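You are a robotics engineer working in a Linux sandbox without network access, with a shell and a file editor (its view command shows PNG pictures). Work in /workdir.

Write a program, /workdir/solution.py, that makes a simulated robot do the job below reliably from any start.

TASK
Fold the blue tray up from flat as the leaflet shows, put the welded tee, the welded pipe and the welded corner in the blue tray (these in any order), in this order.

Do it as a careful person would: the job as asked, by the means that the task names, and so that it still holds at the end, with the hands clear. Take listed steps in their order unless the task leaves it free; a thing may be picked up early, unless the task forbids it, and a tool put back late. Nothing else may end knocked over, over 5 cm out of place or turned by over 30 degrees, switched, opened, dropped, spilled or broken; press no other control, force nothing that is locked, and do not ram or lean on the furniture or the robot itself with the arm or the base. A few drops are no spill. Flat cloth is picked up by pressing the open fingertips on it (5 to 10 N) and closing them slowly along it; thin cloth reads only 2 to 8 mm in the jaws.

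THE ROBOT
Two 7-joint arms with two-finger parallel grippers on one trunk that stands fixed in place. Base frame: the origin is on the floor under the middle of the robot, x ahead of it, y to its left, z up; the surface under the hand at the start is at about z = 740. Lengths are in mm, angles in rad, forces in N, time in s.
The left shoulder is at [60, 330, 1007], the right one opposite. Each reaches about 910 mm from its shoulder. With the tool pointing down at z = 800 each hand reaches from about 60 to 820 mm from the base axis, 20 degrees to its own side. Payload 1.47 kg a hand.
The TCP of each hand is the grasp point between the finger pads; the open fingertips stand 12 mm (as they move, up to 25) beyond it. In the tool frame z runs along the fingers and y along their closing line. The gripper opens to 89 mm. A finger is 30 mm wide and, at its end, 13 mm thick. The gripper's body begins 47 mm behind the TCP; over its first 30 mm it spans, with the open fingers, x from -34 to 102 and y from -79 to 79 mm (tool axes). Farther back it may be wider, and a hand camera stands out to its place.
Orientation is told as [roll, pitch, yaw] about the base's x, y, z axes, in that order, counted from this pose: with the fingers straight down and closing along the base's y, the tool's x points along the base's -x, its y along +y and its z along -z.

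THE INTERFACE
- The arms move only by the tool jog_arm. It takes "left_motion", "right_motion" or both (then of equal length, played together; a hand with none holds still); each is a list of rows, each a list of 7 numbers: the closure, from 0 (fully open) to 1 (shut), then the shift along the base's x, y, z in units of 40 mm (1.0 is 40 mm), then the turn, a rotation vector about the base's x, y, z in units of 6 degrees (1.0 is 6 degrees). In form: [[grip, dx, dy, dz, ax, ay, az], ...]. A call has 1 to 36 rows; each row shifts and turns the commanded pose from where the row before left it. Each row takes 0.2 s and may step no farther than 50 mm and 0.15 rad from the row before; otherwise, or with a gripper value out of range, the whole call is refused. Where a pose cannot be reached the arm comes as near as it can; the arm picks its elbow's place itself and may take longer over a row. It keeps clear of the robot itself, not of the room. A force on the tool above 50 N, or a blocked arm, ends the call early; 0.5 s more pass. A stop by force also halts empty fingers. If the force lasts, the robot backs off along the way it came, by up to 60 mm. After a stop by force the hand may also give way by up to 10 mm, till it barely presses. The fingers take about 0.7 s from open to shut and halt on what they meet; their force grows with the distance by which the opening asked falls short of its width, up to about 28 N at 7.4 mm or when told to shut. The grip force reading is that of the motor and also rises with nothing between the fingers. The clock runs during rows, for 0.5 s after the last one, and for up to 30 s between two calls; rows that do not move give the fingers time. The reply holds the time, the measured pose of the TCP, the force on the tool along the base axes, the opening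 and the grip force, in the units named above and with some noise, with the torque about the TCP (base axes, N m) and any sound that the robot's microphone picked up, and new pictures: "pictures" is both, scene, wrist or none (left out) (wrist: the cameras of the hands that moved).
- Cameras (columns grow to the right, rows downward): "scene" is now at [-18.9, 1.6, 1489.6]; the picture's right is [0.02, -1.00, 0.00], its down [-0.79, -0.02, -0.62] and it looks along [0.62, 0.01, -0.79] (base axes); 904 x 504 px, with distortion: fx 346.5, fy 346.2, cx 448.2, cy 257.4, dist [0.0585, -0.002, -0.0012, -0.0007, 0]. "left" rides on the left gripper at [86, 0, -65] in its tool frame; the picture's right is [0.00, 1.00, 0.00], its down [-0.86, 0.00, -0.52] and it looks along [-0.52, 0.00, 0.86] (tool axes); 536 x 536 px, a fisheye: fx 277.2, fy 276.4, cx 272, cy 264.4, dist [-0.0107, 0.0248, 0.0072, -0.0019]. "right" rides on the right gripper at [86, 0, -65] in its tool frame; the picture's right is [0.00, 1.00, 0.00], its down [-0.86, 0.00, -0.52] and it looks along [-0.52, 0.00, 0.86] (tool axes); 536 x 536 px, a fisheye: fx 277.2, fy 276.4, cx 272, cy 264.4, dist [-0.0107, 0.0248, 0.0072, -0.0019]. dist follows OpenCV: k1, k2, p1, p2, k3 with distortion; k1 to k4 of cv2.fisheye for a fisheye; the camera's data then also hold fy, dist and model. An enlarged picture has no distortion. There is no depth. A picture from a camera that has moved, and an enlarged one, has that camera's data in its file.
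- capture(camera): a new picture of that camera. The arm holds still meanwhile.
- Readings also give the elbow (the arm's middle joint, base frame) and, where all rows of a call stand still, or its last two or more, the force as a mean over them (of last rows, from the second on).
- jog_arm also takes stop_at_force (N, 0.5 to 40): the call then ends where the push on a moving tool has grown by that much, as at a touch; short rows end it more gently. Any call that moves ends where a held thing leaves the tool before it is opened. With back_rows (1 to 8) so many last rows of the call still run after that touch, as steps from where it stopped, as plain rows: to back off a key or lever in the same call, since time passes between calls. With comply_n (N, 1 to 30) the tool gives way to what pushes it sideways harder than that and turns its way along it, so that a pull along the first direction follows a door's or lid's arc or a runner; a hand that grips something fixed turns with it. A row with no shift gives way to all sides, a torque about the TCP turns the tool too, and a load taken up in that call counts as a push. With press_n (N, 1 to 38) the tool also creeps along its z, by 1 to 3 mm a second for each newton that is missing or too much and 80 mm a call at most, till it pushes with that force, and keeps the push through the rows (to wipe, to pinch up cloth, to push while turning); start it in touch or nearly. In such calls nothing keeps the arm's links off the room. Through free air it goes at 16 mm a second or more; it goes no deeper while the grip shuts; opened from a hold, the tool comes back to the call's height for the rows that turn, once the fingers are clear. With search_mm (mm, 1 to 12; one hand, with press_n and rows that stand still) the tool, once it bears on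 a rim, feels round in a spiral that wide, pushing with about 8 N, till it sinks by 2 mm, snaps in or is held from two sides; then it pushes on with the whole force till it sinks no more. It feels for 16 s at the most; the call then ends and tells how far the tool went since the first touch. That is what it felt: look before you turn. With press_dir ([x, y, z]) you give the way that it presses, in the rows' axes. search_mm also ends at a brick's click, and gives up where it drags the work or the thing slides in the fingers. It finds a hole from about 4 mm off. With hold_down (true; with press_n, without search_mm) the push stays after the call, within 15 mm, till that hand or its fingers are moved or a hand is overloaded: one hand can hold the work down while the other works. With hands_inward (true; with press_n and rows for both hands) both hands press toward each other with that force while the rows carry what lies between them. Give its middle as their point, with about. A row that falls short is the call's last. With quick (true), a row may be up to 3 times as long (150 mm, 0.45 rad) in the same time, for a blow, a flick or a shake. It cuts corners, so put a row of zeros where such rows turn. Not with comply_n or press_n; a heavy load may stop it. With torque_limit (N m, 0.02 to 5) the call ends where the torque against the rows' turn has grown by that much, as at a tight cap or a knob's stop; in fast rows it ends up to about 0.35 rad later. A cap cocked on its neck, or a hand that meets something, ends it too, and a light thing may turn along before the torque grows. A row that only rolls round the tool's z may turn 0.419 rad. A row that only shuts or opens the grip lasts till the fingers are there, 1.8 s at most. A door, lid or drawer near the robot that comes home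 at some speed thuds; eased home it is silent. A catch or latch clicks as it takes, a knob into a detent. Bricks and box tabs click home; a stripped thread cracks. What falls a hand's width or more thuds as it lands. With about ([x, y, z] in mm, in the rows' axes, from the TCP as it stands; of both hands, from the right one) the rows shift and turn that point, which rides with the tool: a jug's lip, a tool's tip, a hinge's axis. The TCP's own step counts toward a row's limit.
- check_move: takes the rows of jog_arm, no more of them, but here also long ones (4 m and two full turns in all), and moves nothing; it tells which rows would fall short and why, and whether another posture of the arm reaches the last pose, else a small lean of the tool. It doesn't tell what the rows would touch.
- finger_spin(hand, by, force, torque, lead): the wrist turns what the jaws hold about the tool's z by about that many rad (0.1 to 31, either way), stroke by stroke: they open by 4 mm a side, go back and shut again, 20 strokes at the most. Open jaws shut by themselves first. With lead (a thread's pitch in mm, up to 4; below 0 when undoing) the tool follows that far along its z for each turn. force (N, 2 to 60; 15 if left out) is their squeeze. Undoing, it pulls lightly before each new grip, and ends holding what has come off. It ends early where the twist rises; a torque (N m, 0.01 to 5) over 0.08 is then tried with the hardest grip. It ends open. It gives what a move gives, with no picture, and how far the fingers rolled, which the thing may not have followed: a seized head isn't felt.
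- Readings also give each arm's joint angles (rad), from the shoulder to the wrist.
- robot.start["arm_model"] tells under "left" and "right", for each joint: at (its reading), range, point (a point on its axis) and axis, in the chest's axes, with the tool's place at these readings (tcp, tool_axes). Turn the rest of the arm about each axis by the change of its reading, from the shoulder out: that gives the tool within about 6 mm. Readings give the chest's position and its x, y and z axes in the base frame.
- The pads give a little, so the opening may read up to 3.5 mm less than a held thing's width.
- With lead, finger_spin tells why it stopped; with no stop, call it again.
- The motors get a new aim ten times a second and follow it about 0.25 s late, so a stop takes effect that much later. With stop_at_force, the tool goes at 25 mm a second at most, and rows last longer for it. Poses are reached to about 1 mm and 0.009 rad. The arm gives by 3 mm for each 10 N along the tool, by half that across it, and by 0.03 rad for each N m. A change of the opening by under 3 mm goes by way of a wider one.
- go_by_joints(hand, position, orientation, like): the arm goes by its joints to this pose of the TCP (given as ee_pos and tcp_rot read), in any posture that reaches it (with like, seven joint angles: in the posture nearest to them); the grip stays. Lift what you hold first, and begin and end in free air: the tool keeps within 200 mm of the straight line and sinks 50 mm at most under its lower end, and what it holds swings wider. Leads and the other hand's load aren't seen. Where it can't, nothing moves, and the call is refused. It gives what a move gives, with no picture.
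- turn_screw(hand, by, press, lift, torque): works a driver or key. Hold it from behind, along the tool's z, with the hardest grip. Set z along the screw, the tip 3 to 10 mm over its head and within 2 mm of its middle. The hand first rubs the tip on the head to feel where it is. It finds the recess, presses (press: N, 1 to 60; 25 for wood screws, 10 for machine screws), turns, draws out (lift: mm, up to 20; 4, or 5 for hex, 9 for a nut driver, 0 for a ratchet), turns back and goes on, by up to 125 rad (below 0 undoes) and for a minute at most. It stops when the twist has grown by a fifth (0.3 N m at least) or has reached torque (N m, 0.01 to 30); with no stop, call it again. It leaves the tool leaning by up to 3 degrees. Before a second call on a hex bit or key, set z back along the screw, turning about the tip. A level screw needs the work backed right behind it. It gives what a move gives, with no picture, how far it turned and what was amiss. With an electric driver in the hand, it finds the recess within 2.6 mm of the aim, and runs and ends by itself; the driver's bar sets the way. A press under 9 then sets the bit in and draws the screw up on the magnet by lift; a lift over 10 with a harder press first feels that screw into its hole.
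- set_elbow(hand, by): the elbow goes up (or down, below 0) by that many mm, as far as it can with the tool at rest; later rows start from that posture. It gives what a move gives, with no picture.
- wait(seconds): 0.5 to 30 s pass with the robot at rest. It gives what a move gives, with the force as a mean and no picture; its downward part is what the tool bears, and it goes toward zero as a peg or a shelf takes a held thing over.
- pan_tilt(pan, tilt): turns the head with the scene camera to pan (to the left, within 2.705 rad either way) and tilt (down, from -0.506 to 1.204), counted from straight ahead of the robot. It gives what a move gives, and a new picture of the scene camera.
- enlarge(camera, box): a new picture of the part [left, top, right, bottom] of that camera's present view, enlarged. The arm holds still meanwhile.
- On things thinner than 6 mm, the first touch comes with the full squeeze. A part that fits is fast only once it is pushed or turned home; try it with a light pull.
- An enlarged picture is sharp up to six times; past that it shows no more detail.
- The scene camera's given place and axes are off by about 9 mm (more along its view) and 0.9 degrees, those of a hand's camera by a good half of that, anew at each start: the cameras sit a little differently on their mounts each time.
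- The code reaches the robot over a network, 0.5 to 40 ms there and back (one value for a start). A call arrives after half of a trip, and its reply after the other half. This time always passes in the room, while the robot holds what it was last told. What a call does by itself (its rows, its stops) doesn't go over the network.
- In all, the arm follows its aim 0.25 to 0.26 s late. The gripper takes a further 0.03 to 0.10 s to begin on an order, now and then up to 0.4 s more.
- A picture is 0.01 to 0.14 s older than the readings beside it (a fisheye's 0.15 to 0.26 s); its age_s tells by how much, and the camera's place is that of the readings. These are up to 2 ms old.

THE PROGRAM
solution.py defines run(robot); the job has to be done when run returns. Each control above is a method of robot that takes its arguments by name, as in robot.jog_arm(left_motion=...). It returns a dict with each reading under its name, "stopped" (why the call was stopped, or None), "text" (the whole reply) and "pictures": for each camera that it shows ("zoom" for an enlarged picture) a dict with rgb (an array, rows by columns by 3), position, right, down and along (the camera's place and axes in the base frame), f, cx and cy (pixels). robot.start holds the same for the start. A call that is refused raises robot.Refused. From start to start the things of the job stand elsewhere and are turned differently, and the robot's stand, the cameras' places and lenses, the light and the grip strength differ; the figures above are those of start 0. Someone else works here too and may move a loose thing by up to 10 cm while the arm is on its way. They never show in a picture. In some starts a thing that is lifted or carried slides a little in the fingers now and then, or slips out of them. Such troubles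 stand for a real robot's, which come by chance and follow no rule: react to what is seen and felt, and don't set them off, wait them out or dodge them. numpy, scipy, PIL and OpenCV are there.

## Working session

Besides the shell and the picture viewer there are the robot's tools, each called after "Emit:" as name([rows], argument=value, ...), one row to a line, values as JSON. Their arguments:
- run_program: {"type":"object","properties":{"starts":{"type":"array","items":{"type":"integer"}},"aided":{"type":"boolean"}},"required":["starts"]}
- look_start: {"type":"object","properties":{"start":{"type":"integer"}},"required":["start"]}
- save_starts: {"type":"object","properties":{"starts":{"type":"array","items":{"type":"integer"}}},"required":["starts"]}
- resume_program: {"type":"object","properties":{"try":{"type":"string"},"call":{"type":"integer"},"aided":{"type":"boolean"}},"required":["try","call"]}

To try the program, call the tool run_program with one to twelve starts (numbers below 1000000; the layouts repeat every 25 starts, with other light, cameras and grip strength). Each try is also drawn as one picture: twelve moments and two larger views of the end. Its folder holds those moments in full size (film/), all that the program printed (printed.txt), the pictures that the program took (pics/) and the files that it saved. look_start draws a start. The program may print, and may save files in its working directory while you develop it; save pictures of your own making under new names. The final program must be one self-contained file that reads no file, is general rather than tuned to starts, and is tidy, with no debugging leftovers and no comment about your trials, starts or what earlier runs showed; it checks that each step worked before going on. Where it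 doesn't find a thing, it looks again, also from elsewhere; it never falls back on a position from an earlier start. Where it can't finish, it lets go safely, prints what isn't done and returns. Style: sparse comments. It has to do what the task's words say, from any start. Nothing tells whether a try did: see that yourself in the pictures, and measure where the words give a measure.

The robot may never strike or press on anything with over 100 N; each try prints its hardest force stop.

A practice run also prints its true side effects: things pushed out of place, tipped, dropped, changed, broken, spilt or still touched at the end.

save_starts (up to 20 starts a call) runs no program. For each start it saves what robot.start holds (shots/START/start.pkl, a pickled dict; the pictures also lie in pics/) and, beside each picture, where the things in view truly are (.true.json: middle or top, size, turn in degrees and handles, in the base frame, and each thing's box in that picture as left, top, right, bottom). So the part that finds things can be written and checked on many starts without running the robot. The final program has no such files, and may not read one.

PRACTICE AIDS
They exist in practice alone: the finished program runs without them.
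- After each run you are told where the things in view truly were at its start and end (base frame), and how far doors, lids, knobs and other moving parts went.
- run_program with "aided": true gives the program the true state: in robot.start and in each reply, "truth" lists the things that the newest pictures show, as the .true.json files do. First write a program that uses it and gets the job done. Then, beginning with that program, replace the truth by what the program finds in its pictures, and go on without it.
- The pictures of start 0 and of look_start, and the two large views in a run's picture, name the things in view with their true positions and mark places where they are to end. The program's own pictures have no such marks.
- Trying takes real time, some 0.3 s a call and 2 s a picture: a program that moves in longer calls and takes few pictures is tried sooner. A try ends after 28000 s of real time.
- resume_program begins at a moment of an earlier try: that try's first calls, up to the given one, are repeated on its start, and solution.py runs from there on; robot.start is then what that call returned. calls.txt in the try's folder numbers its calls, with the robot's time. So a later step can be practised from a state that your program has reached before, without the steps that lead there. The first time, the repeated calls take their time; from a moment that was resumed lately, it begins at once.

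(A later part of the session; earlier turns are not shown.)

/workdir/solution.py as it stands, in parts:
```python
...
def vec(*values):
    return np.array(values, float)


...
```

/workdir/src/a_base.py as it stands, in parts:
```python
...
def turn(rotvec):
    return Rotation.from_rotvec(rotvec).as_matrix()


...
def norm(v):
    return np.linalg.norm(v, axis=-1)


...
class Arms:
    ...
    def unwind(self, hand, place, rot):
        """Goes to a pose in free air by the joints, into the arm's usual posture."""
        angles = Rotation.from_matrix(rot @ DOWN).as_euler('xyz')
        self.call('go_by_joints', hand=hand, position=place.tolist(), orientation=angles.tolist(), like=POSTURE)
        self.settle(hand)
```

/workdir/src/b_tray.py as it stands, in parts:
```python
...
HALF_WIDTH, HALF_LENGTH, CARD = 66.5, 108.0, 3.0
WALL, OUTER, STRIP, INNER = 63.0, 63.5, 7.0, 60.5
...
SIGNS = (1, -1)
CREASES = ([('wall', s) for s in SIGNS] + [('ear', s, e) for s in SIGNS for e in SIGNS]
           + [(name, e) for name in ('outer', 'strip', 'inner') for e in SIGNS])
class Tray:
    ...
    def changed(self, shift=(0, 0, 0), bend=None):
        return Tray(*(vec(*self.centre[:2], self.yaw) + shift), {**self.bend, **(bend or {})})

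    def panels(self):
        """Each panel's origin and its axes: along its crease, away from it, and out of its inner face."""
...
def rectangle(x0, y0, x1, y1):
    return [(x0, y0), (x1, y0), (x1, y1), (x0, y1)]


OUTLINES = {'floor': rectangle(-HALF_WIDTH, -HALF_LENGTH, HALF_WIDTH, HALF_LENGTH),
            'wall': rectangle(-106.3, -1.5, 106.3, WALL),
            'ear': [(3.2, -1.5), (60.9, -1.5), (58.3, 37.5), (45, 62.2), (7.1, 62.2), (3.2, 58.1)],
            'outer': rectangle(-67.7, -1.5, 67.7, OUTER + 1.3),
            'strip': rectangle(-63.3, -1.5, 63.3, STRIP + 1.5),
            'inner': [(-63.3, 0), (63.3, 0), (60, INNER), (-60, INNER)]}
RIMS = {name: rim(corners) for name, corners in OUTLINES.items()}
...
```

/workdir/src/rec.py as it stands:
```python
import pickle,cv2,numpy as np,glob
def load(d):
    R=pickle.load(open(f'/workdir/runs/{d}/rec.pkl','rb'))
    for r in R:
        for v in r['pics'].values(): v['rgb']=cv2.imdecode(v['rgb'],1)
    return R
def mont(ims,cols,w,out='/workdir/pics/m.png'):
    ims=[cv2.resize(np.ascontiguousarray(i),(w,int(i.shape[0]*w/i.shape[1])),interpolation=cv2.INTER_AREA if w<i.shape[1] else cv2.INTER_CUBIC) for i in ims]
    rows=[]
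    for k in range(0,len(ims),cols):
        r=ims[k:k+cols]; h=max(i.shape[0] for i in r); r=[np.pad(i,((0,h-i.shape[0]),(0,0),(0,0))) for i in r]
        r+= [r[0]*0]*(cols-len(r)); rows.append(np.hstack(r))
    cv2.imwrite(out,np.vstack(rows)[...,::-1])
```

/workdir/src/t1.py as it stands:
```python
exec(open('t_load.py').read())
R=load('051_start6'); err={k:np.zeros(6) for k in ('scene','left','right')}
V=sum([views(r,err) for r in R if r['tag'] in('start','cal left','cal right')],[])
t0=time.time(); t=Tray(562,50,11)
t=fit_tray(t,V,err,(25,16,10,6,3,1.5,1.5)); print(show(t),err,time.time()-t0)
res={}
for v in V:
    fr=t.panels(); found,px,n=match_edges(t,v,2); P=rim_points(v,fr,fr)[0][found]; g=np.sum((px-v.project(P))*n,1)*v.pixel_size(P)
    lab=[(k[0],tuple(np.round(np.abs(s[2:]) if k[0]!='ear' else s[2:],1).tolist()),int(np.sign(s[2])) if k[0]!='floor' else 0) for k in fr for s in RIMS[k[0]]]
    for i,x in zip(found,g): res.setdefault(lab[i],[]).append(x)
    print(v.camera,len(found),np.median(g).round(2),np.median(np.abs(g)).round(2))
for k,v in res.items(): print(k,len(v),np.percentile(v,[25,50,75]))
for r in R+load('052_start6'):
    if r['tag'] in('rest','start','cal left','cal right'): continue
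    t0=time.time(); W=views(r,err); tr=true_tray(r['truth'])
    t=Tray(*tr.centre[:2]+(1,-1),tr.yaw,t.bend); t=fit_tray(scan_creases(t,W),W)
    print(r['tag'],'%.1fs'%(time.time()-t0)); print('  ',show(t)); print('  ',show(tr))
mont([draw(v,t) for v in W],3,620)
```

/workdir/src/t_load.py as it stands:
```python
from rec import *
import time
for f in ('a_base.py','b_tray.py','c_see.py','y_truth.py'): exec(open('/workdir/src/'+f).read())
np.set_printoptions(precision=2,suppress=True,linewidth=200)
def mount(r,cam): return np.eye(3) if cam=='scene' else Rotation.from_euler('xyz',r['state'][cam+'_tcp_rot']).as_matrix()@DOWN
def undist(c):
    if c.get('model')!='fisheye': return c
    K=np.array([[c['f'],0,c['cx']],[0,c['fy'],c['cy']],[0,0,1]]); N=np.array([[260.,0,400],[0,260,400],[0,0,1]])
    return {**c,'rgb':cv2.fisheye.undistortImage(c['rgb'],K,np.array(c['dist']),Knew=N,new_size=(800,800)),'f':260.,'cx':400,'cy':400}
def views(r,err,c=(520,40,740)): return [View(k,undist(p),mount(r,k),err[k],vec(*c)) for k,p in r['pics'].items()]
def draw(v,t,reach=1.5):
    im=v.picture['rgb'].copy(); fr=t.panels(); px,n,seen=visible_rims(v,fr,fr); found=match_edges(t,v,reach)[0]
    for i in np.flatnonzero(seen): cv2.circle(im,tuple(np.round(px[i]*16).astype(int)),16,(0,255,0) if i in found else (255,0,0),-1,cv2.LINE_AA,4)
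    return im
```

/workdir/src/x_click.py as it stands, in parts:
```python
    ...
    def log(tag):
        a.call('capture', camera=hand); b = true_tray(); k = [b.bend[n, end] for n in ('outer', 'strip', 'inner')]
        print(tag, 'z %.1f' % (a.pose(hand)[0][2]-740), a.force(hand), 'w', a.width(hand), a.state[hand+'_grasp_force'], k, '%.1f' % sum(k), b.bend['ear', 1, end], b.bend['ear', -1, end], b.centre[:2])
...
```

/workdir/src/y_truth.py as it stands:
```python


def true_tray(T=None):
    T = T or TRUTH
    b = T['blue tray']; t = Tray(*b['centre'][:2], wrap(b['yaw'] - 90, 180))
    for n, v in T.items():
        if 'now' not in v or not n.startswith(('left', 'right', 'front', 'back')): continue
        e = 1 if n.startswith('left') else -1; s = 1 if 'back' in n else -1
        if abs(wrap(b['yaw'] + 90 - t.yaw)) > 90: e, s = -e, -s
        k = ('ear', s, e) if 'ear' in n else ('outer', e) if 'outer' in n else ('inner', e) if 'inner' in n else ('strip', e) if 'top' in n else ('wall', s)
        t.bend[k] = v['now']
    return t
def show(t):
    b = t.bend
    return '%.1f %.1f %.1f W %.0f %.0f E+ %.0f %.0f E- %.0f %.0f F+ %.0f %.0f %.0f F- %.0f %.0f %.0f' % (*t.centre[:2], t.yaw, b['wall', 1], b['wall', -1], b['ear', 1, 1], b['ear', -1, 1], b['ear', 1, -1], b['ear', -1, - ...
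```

View /workdir/pics/m.png

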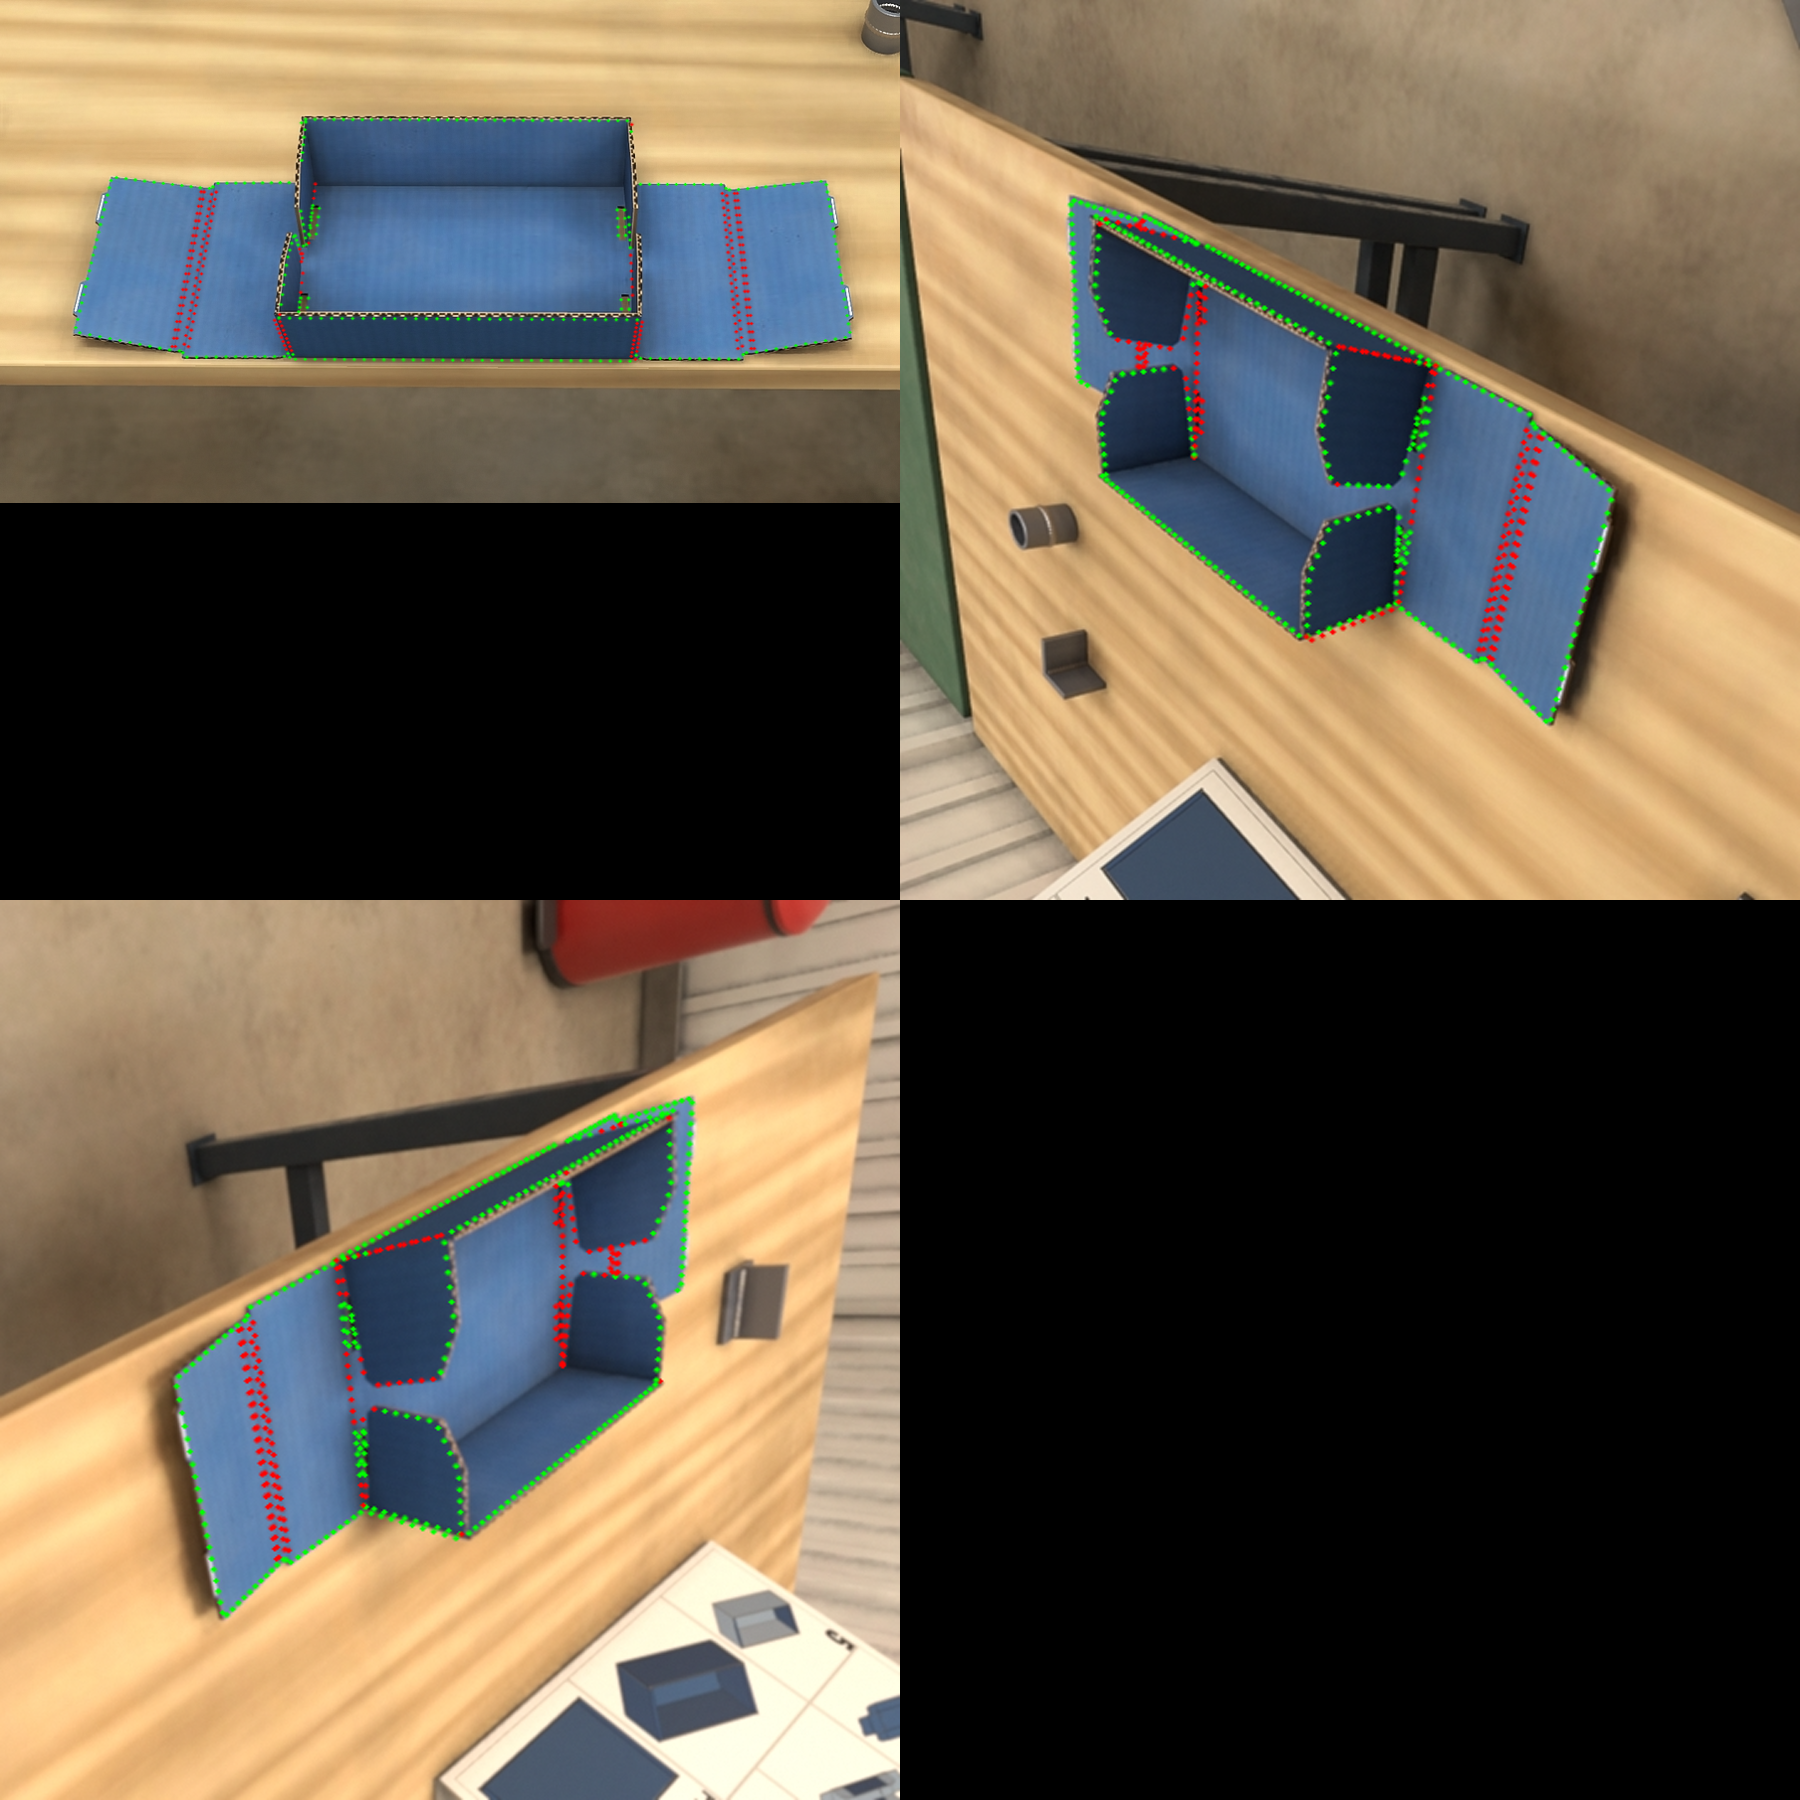

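```bash
cd /workdir/src; cat > c_see.py <<'E'


GRAIN = 2.0


class View:
    """An undistorted picture. The mount's error, a turn and a shift in the mount's axes, corrects its place."""

    def __init__(self, camera, picture, mount, error, point):
        self.camera, self.picture, self.mount = camera, picture, mount
        self.rgb = cv2.GaussianBlur(picture['rgb'].astype(np.float32), (0, 0), 0.8)
        self.tint = self.rgb[..., 2] - self.rgb[..., 0]
        self.blue = self.tint / (self.rgb.sum(axis=2) + 30)
        self.correct(error)
        self.pixel = (point - self.place) @ self.axes[2] / picture['f']
        self.shrink = self.pixel / GRAIN
        self.blue_area = self.coarse(np.clip((self.blue - 0.1) / 0.05, -1, 1))

    def correct(self, error):
        axes = np.array([self.picture[key] for key in ('right', 'down', 'along')])
        self.axes = axes @ (self.mount @ turn(np.radians(error[:3])) @ self.mount.T).T
        self.place = self.picture['position'] + self.mount @ error[3:]

    def project(self, points):
        local = (points - self.place) @ self.axes.T
        centre = self.picture['cx'], self.picture['cy']
        return local[..., :2] / np.maximum(local[..., 2:], 1) * self.picture['f'] + centre

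    def coarse(self, image):
        return cv2.resize(image, None, None, self.shrink, self.shrink, cv2.INTER_AREA)

    def silhouette(self, faces):
        mask = np.zeros(self.blue_area.shape, np.uint8)
        for face in faces:
            cv2.fillConvexPoly(mask, np.int32(((self.project(face) + 0.5) * self.shrink - 0.5) * 16), 1, shift=4)
        return mask

    @staticmethod
    def read(image, pixels):
        """The image at these pixels, NaN outside it."""
        values = map_coordinates(image, [pixels[..., 1].ravel(), pixels[..., 0].ravel()], order=1, cval=np.nan)
        return values.reshape(pixels.shape[:-1])


def rim_points(view, frames, names):
    """The rims of the faces that the panels turn to a camera: points, and the ways that their sides run and face."""
    points, runs, outs = [], [], []
    for name in names:
        (origin, axes), samples = frames[name], RIMS[name[0]]
        face = np.sign((view.place - origin) @ axes[2]) * CARD / 2
        points.append(origin + samples[:, :2] @ axes[:2] + face * axes[2])
        runs.append(samples[:, 2:] @ axes[:2])
        outs.append(samples[:, 2:] @ [-axes[1], axes[0]])
    return np.vstack(points), np.vstack(runs), np.vstack(outs)


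def visible_rims(view, frames, names):
    """The rim points' pixels, their outward normals in the picture, and which of them no other panel hides."""
    points, runs, outs = rim_points(view, frames, names)
    pixels = view.project(points)
    normals = (view.project(points + runs) - pixels)[:, ::-1] * (1, -1)
    normals /= norm(normals)[:, None] + 1e-9
    across = np.sum(normals * (view.project(points + outs) - pixels), axis=1) * view.pixel
    seen = np.abs(across) > 0.15
    for name, (origin, axes) in frames.items():
        eye, local = axes @ (view.place - origin), (points - origin) @ axes.T
        share = local[:, 2] / (local[:, 2] - eye[2] + 1e-9)
        hit = local[:, :2] + share[:, None] * (eye[:2] - local[:, :2])
        outline = np.array(OUTLINES[name[0]])
        seen &= ~((share > 0) & (share < 1) & np.all((hit > outline.min(0)) & (hit < outline.max(0)), axis=1))
    return pixels, normals * np.sign(across)[:, None], seen


def match_edges(tray, view, reach, names=None):
    """For the visible rim points, where the blue ends within so many mm: indices, pixels and normals."""
    frames = tray.panels()
    pixels, normals, seen = visible_rims(view, frames, names or frames)
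    span = int(reach / view.pixel) + 2
    steps = np.arange(-span, span + 1.0)
    probes = pixels[:, None] + steps[:, None] * normals[:, None]
    blue, tint = np.clip(view.read(view.blue, probes), -0.05, 0.3), view.read(view.tint, probes)
    drop, slope = np.nan_to_num(blue[:, :-2] - blue[:, 2:]), np.nan_to_num(tint[:, :-2] - tint[:, 2:])
    best = np.argmax((drop * np.abs(slope))[:, 1:-1] * (1 - 0.5 * np.abs(steps[2:-2]) / span), axis=1) + 1
    before, peak, after = (slope[np.arange(len(drop)), best + i] for i in (-1, 0, 1))
    offset = steps[best + 1] + np.clip(0.5 * (before - after) / np.minimum(before - 2 * peak + after, -1e-6), -1, 1)
    found = np.flatnonzero(seen & (drop.max(axis=1) > 0.05) & (peak > 0))
    return found, (pixels + offset[:, None] * normals)[found], normals[found]


def fit_tray(tray, views, errors=None, reaches=(6, 3, 1.5)):
    """Draws the model's rims onto the pictures' edges. Given the mounts' errors, it corrects those too."""
    cameras = list(errors or ())

    def apply(values):
        for view in views if errors else ():
            view.correct(values[3 + len(CREASES):].reshape(-1, 6)[cameras.index(view.camera)])
        return tray.changed(values[:3], dict(zip(CREASES, values[3:])))

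    def misfit(values):
        frames = apply(values).panels()
        gaps = [np.sum((view.project(rim_points(view, frames, frames)[0][found]) - pixels) * normals, axis=1) * view.pixel
                for view, (found, pixels, normals) in zip(views, matches)]
        return np.r_[np.arcsinh(np.hstack(gaps) / (0.25 * reach)), (values - prior) / spread]

    prior = np.r_[0, 0, 0, [tray.bend[c] for c in CREASES], np.zeros(6 * len(cameras))]
    spread = np.r_[50, 50, 20, [3 if c[0] == 'strip' else 8 for c in CREASES], [0.6, 0.6, 0.6, 4, 4, 4] * len(cameras)]
    values = np.r_[prior[:3 + len(CREASES)], np.ravel([errors[c] for c in cameras])]
    for reach in reaches:
        matches = [match_edges(apply(values), view, reach) for view in views]
        values = least_squares(misfit, values, x_scale=spread, max_nfev=5).x
    for camera, error in zip(cameras, values[3 + len(CREASES):].reshape(-1, 6)):
        errors[camera] = error
    return apply(values)


def likeness(tray, views):
    """The blue area that the model covers, less the other area that it covers, in square mm."""
    faces = tray.faces()
    return sum(cv2.sumElems(view.blue_area * view.silhouette(faces))[0] for view in views) * GRAIN ** 2


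def scan_creases(tray, views):
    """Tries the panels at all their angles, one after the other. A change has to show clearly."""
    def best(options, score, margin):
        return max([tray] + [tray.changed(bend=bend) for bend in options], key=lambda t: score(t) + margin * (t is tray))

    def flap(end, outer, rest):
        strip = max(0, 0.5 * (rest - 25))
        return {('outer', end): outer, ('strip', end): strip, ('inner', end): rest - strip}

    for s in SIGNS * 2:
        tray = best([{('wall', s): a} for a in range(0, 112, 3)], lambda t: likeness(t, views), 300)
        tray = best([flap(s, a, b) for a in range(0, 91, 6) for b in range(0, min(2 * a + 70, 181), 10)],
                    lambda t: likeness(t, views), 300)
    for ear in (c for c in CREASES if c[0] == 'ear' and tray.bend['wall', c[1]] > 45):
        tray = best([{ear: a} for a in range(0, 126, 3)],
                    lambda t: sum(len(match_edges(t, view, 1.5, [ear])[0]) for view in views), 8)
    return tray
E
sed -i 's/v.pixel_size(P)/v.pixel/' t1.py
python3 - <<'E'
s=open('/workdir/src/b_tray.py').read()
s=s.replace("'ear': [(3.2, -1.5), (60.9, -1.5), (58.3, 37.5), (45, 62.2), (7.1, 62.2), (3.2, 58.1)]","'ear': [(3.8, -1.5), (60.9, -1.5), (58.3, 37.5), (45, 62.2), (7.1, 62.2), (3.8, 58.1)]")
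open('/workdir/src/b_tray.py','w').write(s)
E
python3 t1.py
```

```text
556.6 55.1 9.8 W -0 1 E+ -0 -0 E- -0 -1 F+ -0 1 -1 F- -0 2 -2 {'scene': array([ 0.04,  0.35,  0.32, 14.09, -0.78, -3.91]), 'left': array([-0.36,  0.51,  0.62, -4.65,  8.06, 11.49]), 'right': array([ 0.6 , -0.08, -0.04,  0.61,  0.91, -1.68])} 8.361119508743286
scene 318 0.02 0.14
left 296 0.05 0.22
right 254 0.11 0.26
left 327 -0.0 0.51
left 336 0.0 0.29
right 305 0.0 0.35
right 328 -0.07 0.45
('floor', (1.0, 0.0), 0) 191 [-1.01 -0.29  0.14]
('wall', (0.0, 1.0), 0) 33 [-1.12 -0.69 -0.17]
('wall', (1.0, 0.0), -1) 490 [-0.2  -0.02  0.  ]
('ear', (-0.1, 1.0), -1) 168 [-0.    0.01  0.27]
('ear', (-0.5, 0.9), -1) 112 [-0.14  0.    0.12]
('ear', (-1.0, 0.0), -1) 168 [-0.08  0.    0.18]
('ear', (0.0, -1.0), 0) 115 [-1.12 -0.64 -0.24]
('outer', (1.0, 0.0), 1) 113 [1.34 1.9  2.53]
('outer', (0.0, 1.0), 0) 163 [-1.43 -1.01 -0.34]
('outer', (1.0, 0.0), -1) 28 [-1.07 -0.71 -0.33]
('strip', (0.0, 1.0), 0) 28 [0.08 0.39 0.6 ]
('inner', (0.1, 1.0), -1) 269 [0.14 0.47 0.86]
('inner', (1.0, 0.0), -1) 279 [-0.08  0.21  0.94]
('strip', (1.0, 0.0), -1) 6 [1.51 2.24 2.39]
('ear', (1.0, 0.0), 1) 1 [2.09 2.09 2.09]
carried 4.9s
   501.3 40.3 -0.1 W -0 1 E+ -0 0 E- -0 1 F+ 0 2 -2 F- -0 -1 1
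   500.0 40.0 0.0 W 0 0 E+ 0 0 E- 0 0 F+ 0 0 -0 F- 0 -0 -0
prised 3.9s
   502.0 40.1 -0.2 W 11 12 E+ -0 0 E- -0 0 F+ -0 4 -4 F- -0 0 -0
   501.0 40.0 0.0 W 11 11 E+ -0 -0 E- 0 -0 F+ 0 0 0 F- -0 0 0
wall 4.6s
   501.9 40.5 0.3 W 82 12 E+ -1 0 E- -1 1 F+ -0 5 -4 F- 0 0 -0
   501.0 40.0 0.0 W 83 11 E+ -1 -0 E- -1 -0 F+ -0 0 0 F- 0 0 0
wall 5.3s
   505.8 40.6 0.6 W 83 81 E+ -1 -2 E- -1 -1 F+ -2 5 -3 F- -1 3 -1
   504.0 40.0 1.0 W 83 81 E+ -1 -1 E- -1 -1 F+ 0 0 0 F- 0 0 0
ears 5.2s
   504.6 40.2 0.7 W 75 76 E+ 61 -0 E- -1 -1 F+ -1 4 -3 F- -1 5 -3
   503.0 40.0 1.0 W 75 76 E+ 60 59 E- -1 -1 F+ 0 0 0 F- 0 0 0
ears 5.2s
   503.5 40.7 0.8 W 75 77 E+ 60 59 E- 65 75 F+ -0 2 -1 F- -1 2 -1
   502.0 40.0 1.0 W 75 77 E+ 59 59 E- 65 74 F+ -0 0 0 F- -0 0 0
flaps 5.5s
   503.5 38.1 0.7 W 75 77 E+ 60 59 E- 65 77 F+ -0 2 13 F- -0 1 13
   502.0 38.0 1.0 W 75 77 E+ 59 59 E- 65 74 F+ 0 -0 14 F- -0 -0 13
tucked 5.5s
   502.6 37.5 0.6 W 84 81 E+ 60 58 E- 65 75 F+ -1 4 11 F- -1 3 12
   501.0 37.0 1.0 W 83 81 E+ 59 59 E- 65 74 F+ 0 -0 14 F- 0 -0 13
ears1 5.5s
   504.8 42.1 0.3 W 78 90 E+ 92 -3 E- -1 -4 F+ -2 2 1 F- -1 1 2
   503.0 42.0 0.0 W 77 77 E+ 92 90 E- -1 -1 F+ 0 0 -0 F- -0 0 -0
ears2 5.7s
   503.8 42.6 0.3 W 78 86 E+ 92 -2 E- 92 -2 F+ -1 4 -1 F- -1 1 0
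   502.0 42.0 0.0 W 78 77 E+ 92 90 E- 92 90 F+ -0 0 -0 F- 0 0 -0
flaps 5.8s
   504.2 43.2 0.3 W 78 85 E+ 92 -1 E- 91 -1 F+ -1 4 12 F- -1 2 12
   502.0 43.0 0.0 W 78 77 E+ 91 90 E- 91 89 F+ 0 -0 14 F- -0 -0 13
tucked 5.8s
   503.3 41.9 0.1 W 84 82 E+ 92 -1 E- 89 -1 F+ -1 5 11 F- -1 3 11
   501.0 42.0 0.0 W 84 82 E+ 91 90 E- 88 88 F+ 0 -0 14 F- 0 -0 13
roll1 5.4s
   503.0 41.3 0.2 W 83 70 E+ 93 93 E- 91 104 F+ 52 41 72 F- 0 3 11
   502.0 41.0 0.0 W 84 82 E+ 90 90 E- 90 90 F+ 52 40 72 F- 1 -0 13
```

```bash
cd /workdir/src; python3 - <<'E'
s=open('c_see.py').read()
s=s.replace('''def match_edges(tray, view, reach, names=None):''','''def match_edges(tray, view, reach):''').replace("visible_rims(view, frames, names or frames)","visible_rims(view, frames, frames)")
s=s.replace('''def scan_creases''','''def edge_evidence(tray, views, panel):
    """How many of a panel's rim points have blue card inside and none outside."""
    frames, evidence = tray.panels(), 0
    for view in views:
        pixels, normals, seen = visible_rims(view, frames, [panel])
        steps = vec(-3, -1.5, -0.6, 0.6, 1.5, 3)[:, None] / view.pixel
        blue = np.clip(view.read(view.blue, pixels[seen, None] + steps * normals[seen, None]) / 0.2, 0, 1)
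        inside = blue[:, :3].mean(axis=1)
        evidence += np.nansum(np.maximum(inside - blue[:, 3:].min(axis=1), 0) * inside - 0.5 * (1 - inside))
    return evidence


def scan_creases''')
i=s.index("    for s in SIGNS * 2:")
s=s[:i]+'''    for s in SIGNS * 2:
        tray = best([{('wall', s): a} for a in range(0, 112, 3)], lambda t: likeness(t, views), 300)
        for e in SIGNS * (tray.bend['wall', s] > 45):
            ear = 'ear', s, e
            tray = best([{ear: a} for a in range(0, 126, 3)], lambda t: edge_evidence(t, views, ear), 4)
        tray = best([flap(s, a, b) for a in range(0, 91, 6) for b in range(0, min(2 * a + 70, 181), 10)],
                    lambda t: likeness(t, views), 300)
    return tray
'''
s=s.replace("SIGNS * (tray.bend['wall', s] > 45)","SIGNS if tray.bend['wall', s] > 45 else ()")
open('c_see.py','w').write(s)
s=open('b_tray.py').read()
s=s.replace("rectangle(-67.7, -1.5, 67.7, OUTER + 1.3)","rectangle(-67.3, -1.5, 67.3, OUTER + 1.3)")
open('b_tray.py','w').write(s)
E
python3 t1.py | tail -40
```

```text
('ear', (1.0, 0.0), 1) 1 [2.09 2.09 2.09]
carried 4.5s
   501.2 40.3 -0.1 W -0 1 E+ -0 0 E- -0 1 F+ 0 3 -3 F- -0 1 0
   500.0 40.0 0.0 W 0 0 E+ 0 0 E- 0 0 F+ 0 0 -0 F- 0 -0 -0
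prised 4.5s
   502.0 40.1 -0.2 W 11 12 E+ -0 0 E- -0 0 F+ 0 4 -4 F- -0 2 -2
   501.0 40.0 0.0 W 11 11 E+ -0 -0 E- 0 -0 F+ 0 0 0 F- -0 0 0
wall 4.9s
   501.9 40.5 0.3 W 82 12 E+ -1 0 E- -1 1 F+ -0 4 -4 F- -0 3 -3
   501.0 40.0 0.0 W 83 11 E+ -1 -0 E- -1 -0 F+ -0 0 0 F- 0 0 0
wall 5.7s
   505.9 40.6 0.6 W 83 81 E+ -1 -2 E- -1 -1 F+ -1 5 -2 F- -1 4 -2
   504.0 40.0 1.0 W 83 81 E+ -1 -1 E- -1 -1 F+ 0 0 0 F- 0 0 0
ears 5.8s
   504.2 40.1 0.7 W 74 77 E+ 61 60 E- -1 94 F+ -0 3 -3 F- -1 6 -6
   503.0 40.0 1.0 W 75 76 E+ 60 59 E- -1 -1 F+ 0 0 0 F- 0 0 0
ears 5.8s
   503.4 40.7 0.8 W 75 77 E+ 60 59 E- 65 76 F+ -0 2 -1 F- -1 5 -4
   502.0 40.0 1.0 W 75 77 E+ 59 59 E- 65 74 F+ -0 0 0 F- -0 0 0
flaps 6.1s
   503.4 38.1 0.7 W 75 77 E+ 60 59 E- 65 77 F+ -0 3 11 F- -0 2 12
   502.0 38.0 1.0 W 75 77 E+ 59 59 E- 65 74 F+ 0 -0 14 F- -0 -0 13
tucked 6.2s
   502.7 37.5 0.7 W 84 81 E+ 60 58 E- 65 75 F+ -1 4 11 F- -0 2 12
   501.0 37.0 1.0 W 83 81 E+ 59 59 E- 65 74 F+ 0 -0 14 F- 0 -0 13
ears1 6.2s
   504.2 42.0 0.3 W 77 78 E+ 92 90 E- -1 85 F+ -1 0 1 F- -1 3 -1
   503.0 42.0 0.0 W 77 77 E+ 92 90 E- -1 -1 F+ 0 0 -0 F- -0 0 -0
ears2 6.0s
   503.4 42.6 0.4 W 77 77 E+ 92 90 E- 92 91 F+ -0 1 -0 F- -1 2 -1
   502.0 42.0 0.0 W 78 77 E+ 92 90 E- 92 90 F+ -0 0 -0 F- 0 0 -0
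flaps 6.7s
   503.9 43.2 0.3 W 77 77 E+ 92 90 E- 91 92 F+ -0 3 13 F- -0 3 11
   502.0 43.0 0.0 W 78 77 E+ 91 90 E- 91 89 F+ 0 -0 14 F- -0 -0 13
tucked 6.2s
   503.2 41.9 0.1 W 84 82 E+ 92 90 E- 88 89 F+ -1 3 13 F- -0 3 11
   501.0 42.0 0.0 W 84 82 E+ 91 90 E- 88 88 F+ 0 -0 14 F- 0 -0 13
roll1 6.0s
   503.7 41.1 0.1 W 84 82 E+ 93 90 E- 91 90 F+ 52 41 72 F- -0 1 14
   502.0 41.0 0.0 W 84 82 E+ 90 90 E- 90 90 F+ 52 40 72 F- 1 -0 13
```

```bash
cd /workdir/src; cat > t2.py <<'E'
exec(open('t_load.py').read())
err={'scene': vec(0.04,  0.35,  0.32, 14.09, -0.78, -3.91), 'left': vec(-0.36,  0.51,  0.62, -4.65,  8.06, 11.49), 'right': vec( 0.6 , -0.08, -0.04,  0.61,  0.91, -1.68)}
def ev(tray, views, panel):
    frames, e1 = tray.panels(), 0
    for view in views:
        pixels, normals, seen = visible_rims(view, frames, [panel])
        seen &= RIMS['ear'][:,1] > 8
        steps = vec(-3, -1.5, 0, 1.5, 3)[:, None] / view.pixel
        P=pixels[seen, None] + steps * normals[seen, None]
        blue = np.clip(view.read(view.blue, P) / 0.2, 0, 1)
        tot=np.log(view.read(view.rgb.sum(2)+30,P))
        e1 += np.nansum(np.clip(np.abs(np.diff(blue,axis=1)).sum(1)+np.abs(np.diff(tot,axis=1)).sum(1),0,0.6)/0.6-0.4)
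    return e1
np.set_printoptions(precision=0,linewidth=250)
for r in load('052_start6')+load('051_start6'):
    if r['tag'] not in('ears1','ears','tucked'): continue
    W=views(r,err); tr=true_tray(r['truth']); t=fit_tray(tr,W)
    for ear in CREASES[2:6]:
        A=range(0,126,5); s=np.array([ev(t.changed(bend={ear:a}),W,ear) for a in A]); s0=np.array([edge_evidence(t.changed(bend={ear:a}),W,ear) for a in A])
        far=np.abs(np.array(A)-tr.bend[ear])>15
        print(r['tag'],ear,round(tr.bend[ear]),'new',A[s.argmax()],round(s.max()),round(s[far].max()),'old',A[s0.argmax()],round(s0.max()),round(s0[far].max()))
E
python3 t2.py
```

```text
ears1 ('ear', 1, 1) 92 new 90 40 4 old 90 6 -3
ears1 ('ear', 1, -1) -1 new 0 34 2 old 0 14 3
ears1 ('ear', -1, 1) 90 new 90 39 9 old 90 21 9
ears1 ('ear', -1, -1) -1 new 0 33 -2 old 100 0 0
tucked ('ear', 1, 1) 91 new 90 41 4 old 90 9 -5
tucked ('ear', 1, -1) 88 new 85 36 9 old 90 8 2
tucked ('ear', -1, 1) 90 new 90 38 10 old 90 23 9
tucked ('ear', -1, -1) 88 new 90 30 12 old 90 12 10
ears ('ear', 1, 1) 60 new 60 31 4 old 60 3 2
ears ('ear', 1, -1) -1 new 0 34 3 old 0 13 4
ears ('ear', -1, 1) 59 new 60 27 4 old 5 10 10
ears ('ear', -1, -1) -1 new 0 29 -2 old 100 -2 -2
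ears ('ear', 1, 1) 59 new 60 32 9 old 60 7 2
ears ('ear', 1, -1) 65 new 65 35 7 old 65 13 1
ears ('ear', -1, 1) 59 new 60 26 6 old 55 12 11
ears ('ear', -1, -1) 74 new 75 27 5 old 75 13 8
tucked ('ear', 1, 1) 59 new 60 34 7 old 60 11 2
tucked ('ear', 1, -1) 65 new 65 37 8 old 65 12 2
tucked ('ear', -1, 1) 59 new 60 26 12 old 55 13 8
tucked ('ear', -1, -1) 74 new 75 26 12 old 75 10 10
```

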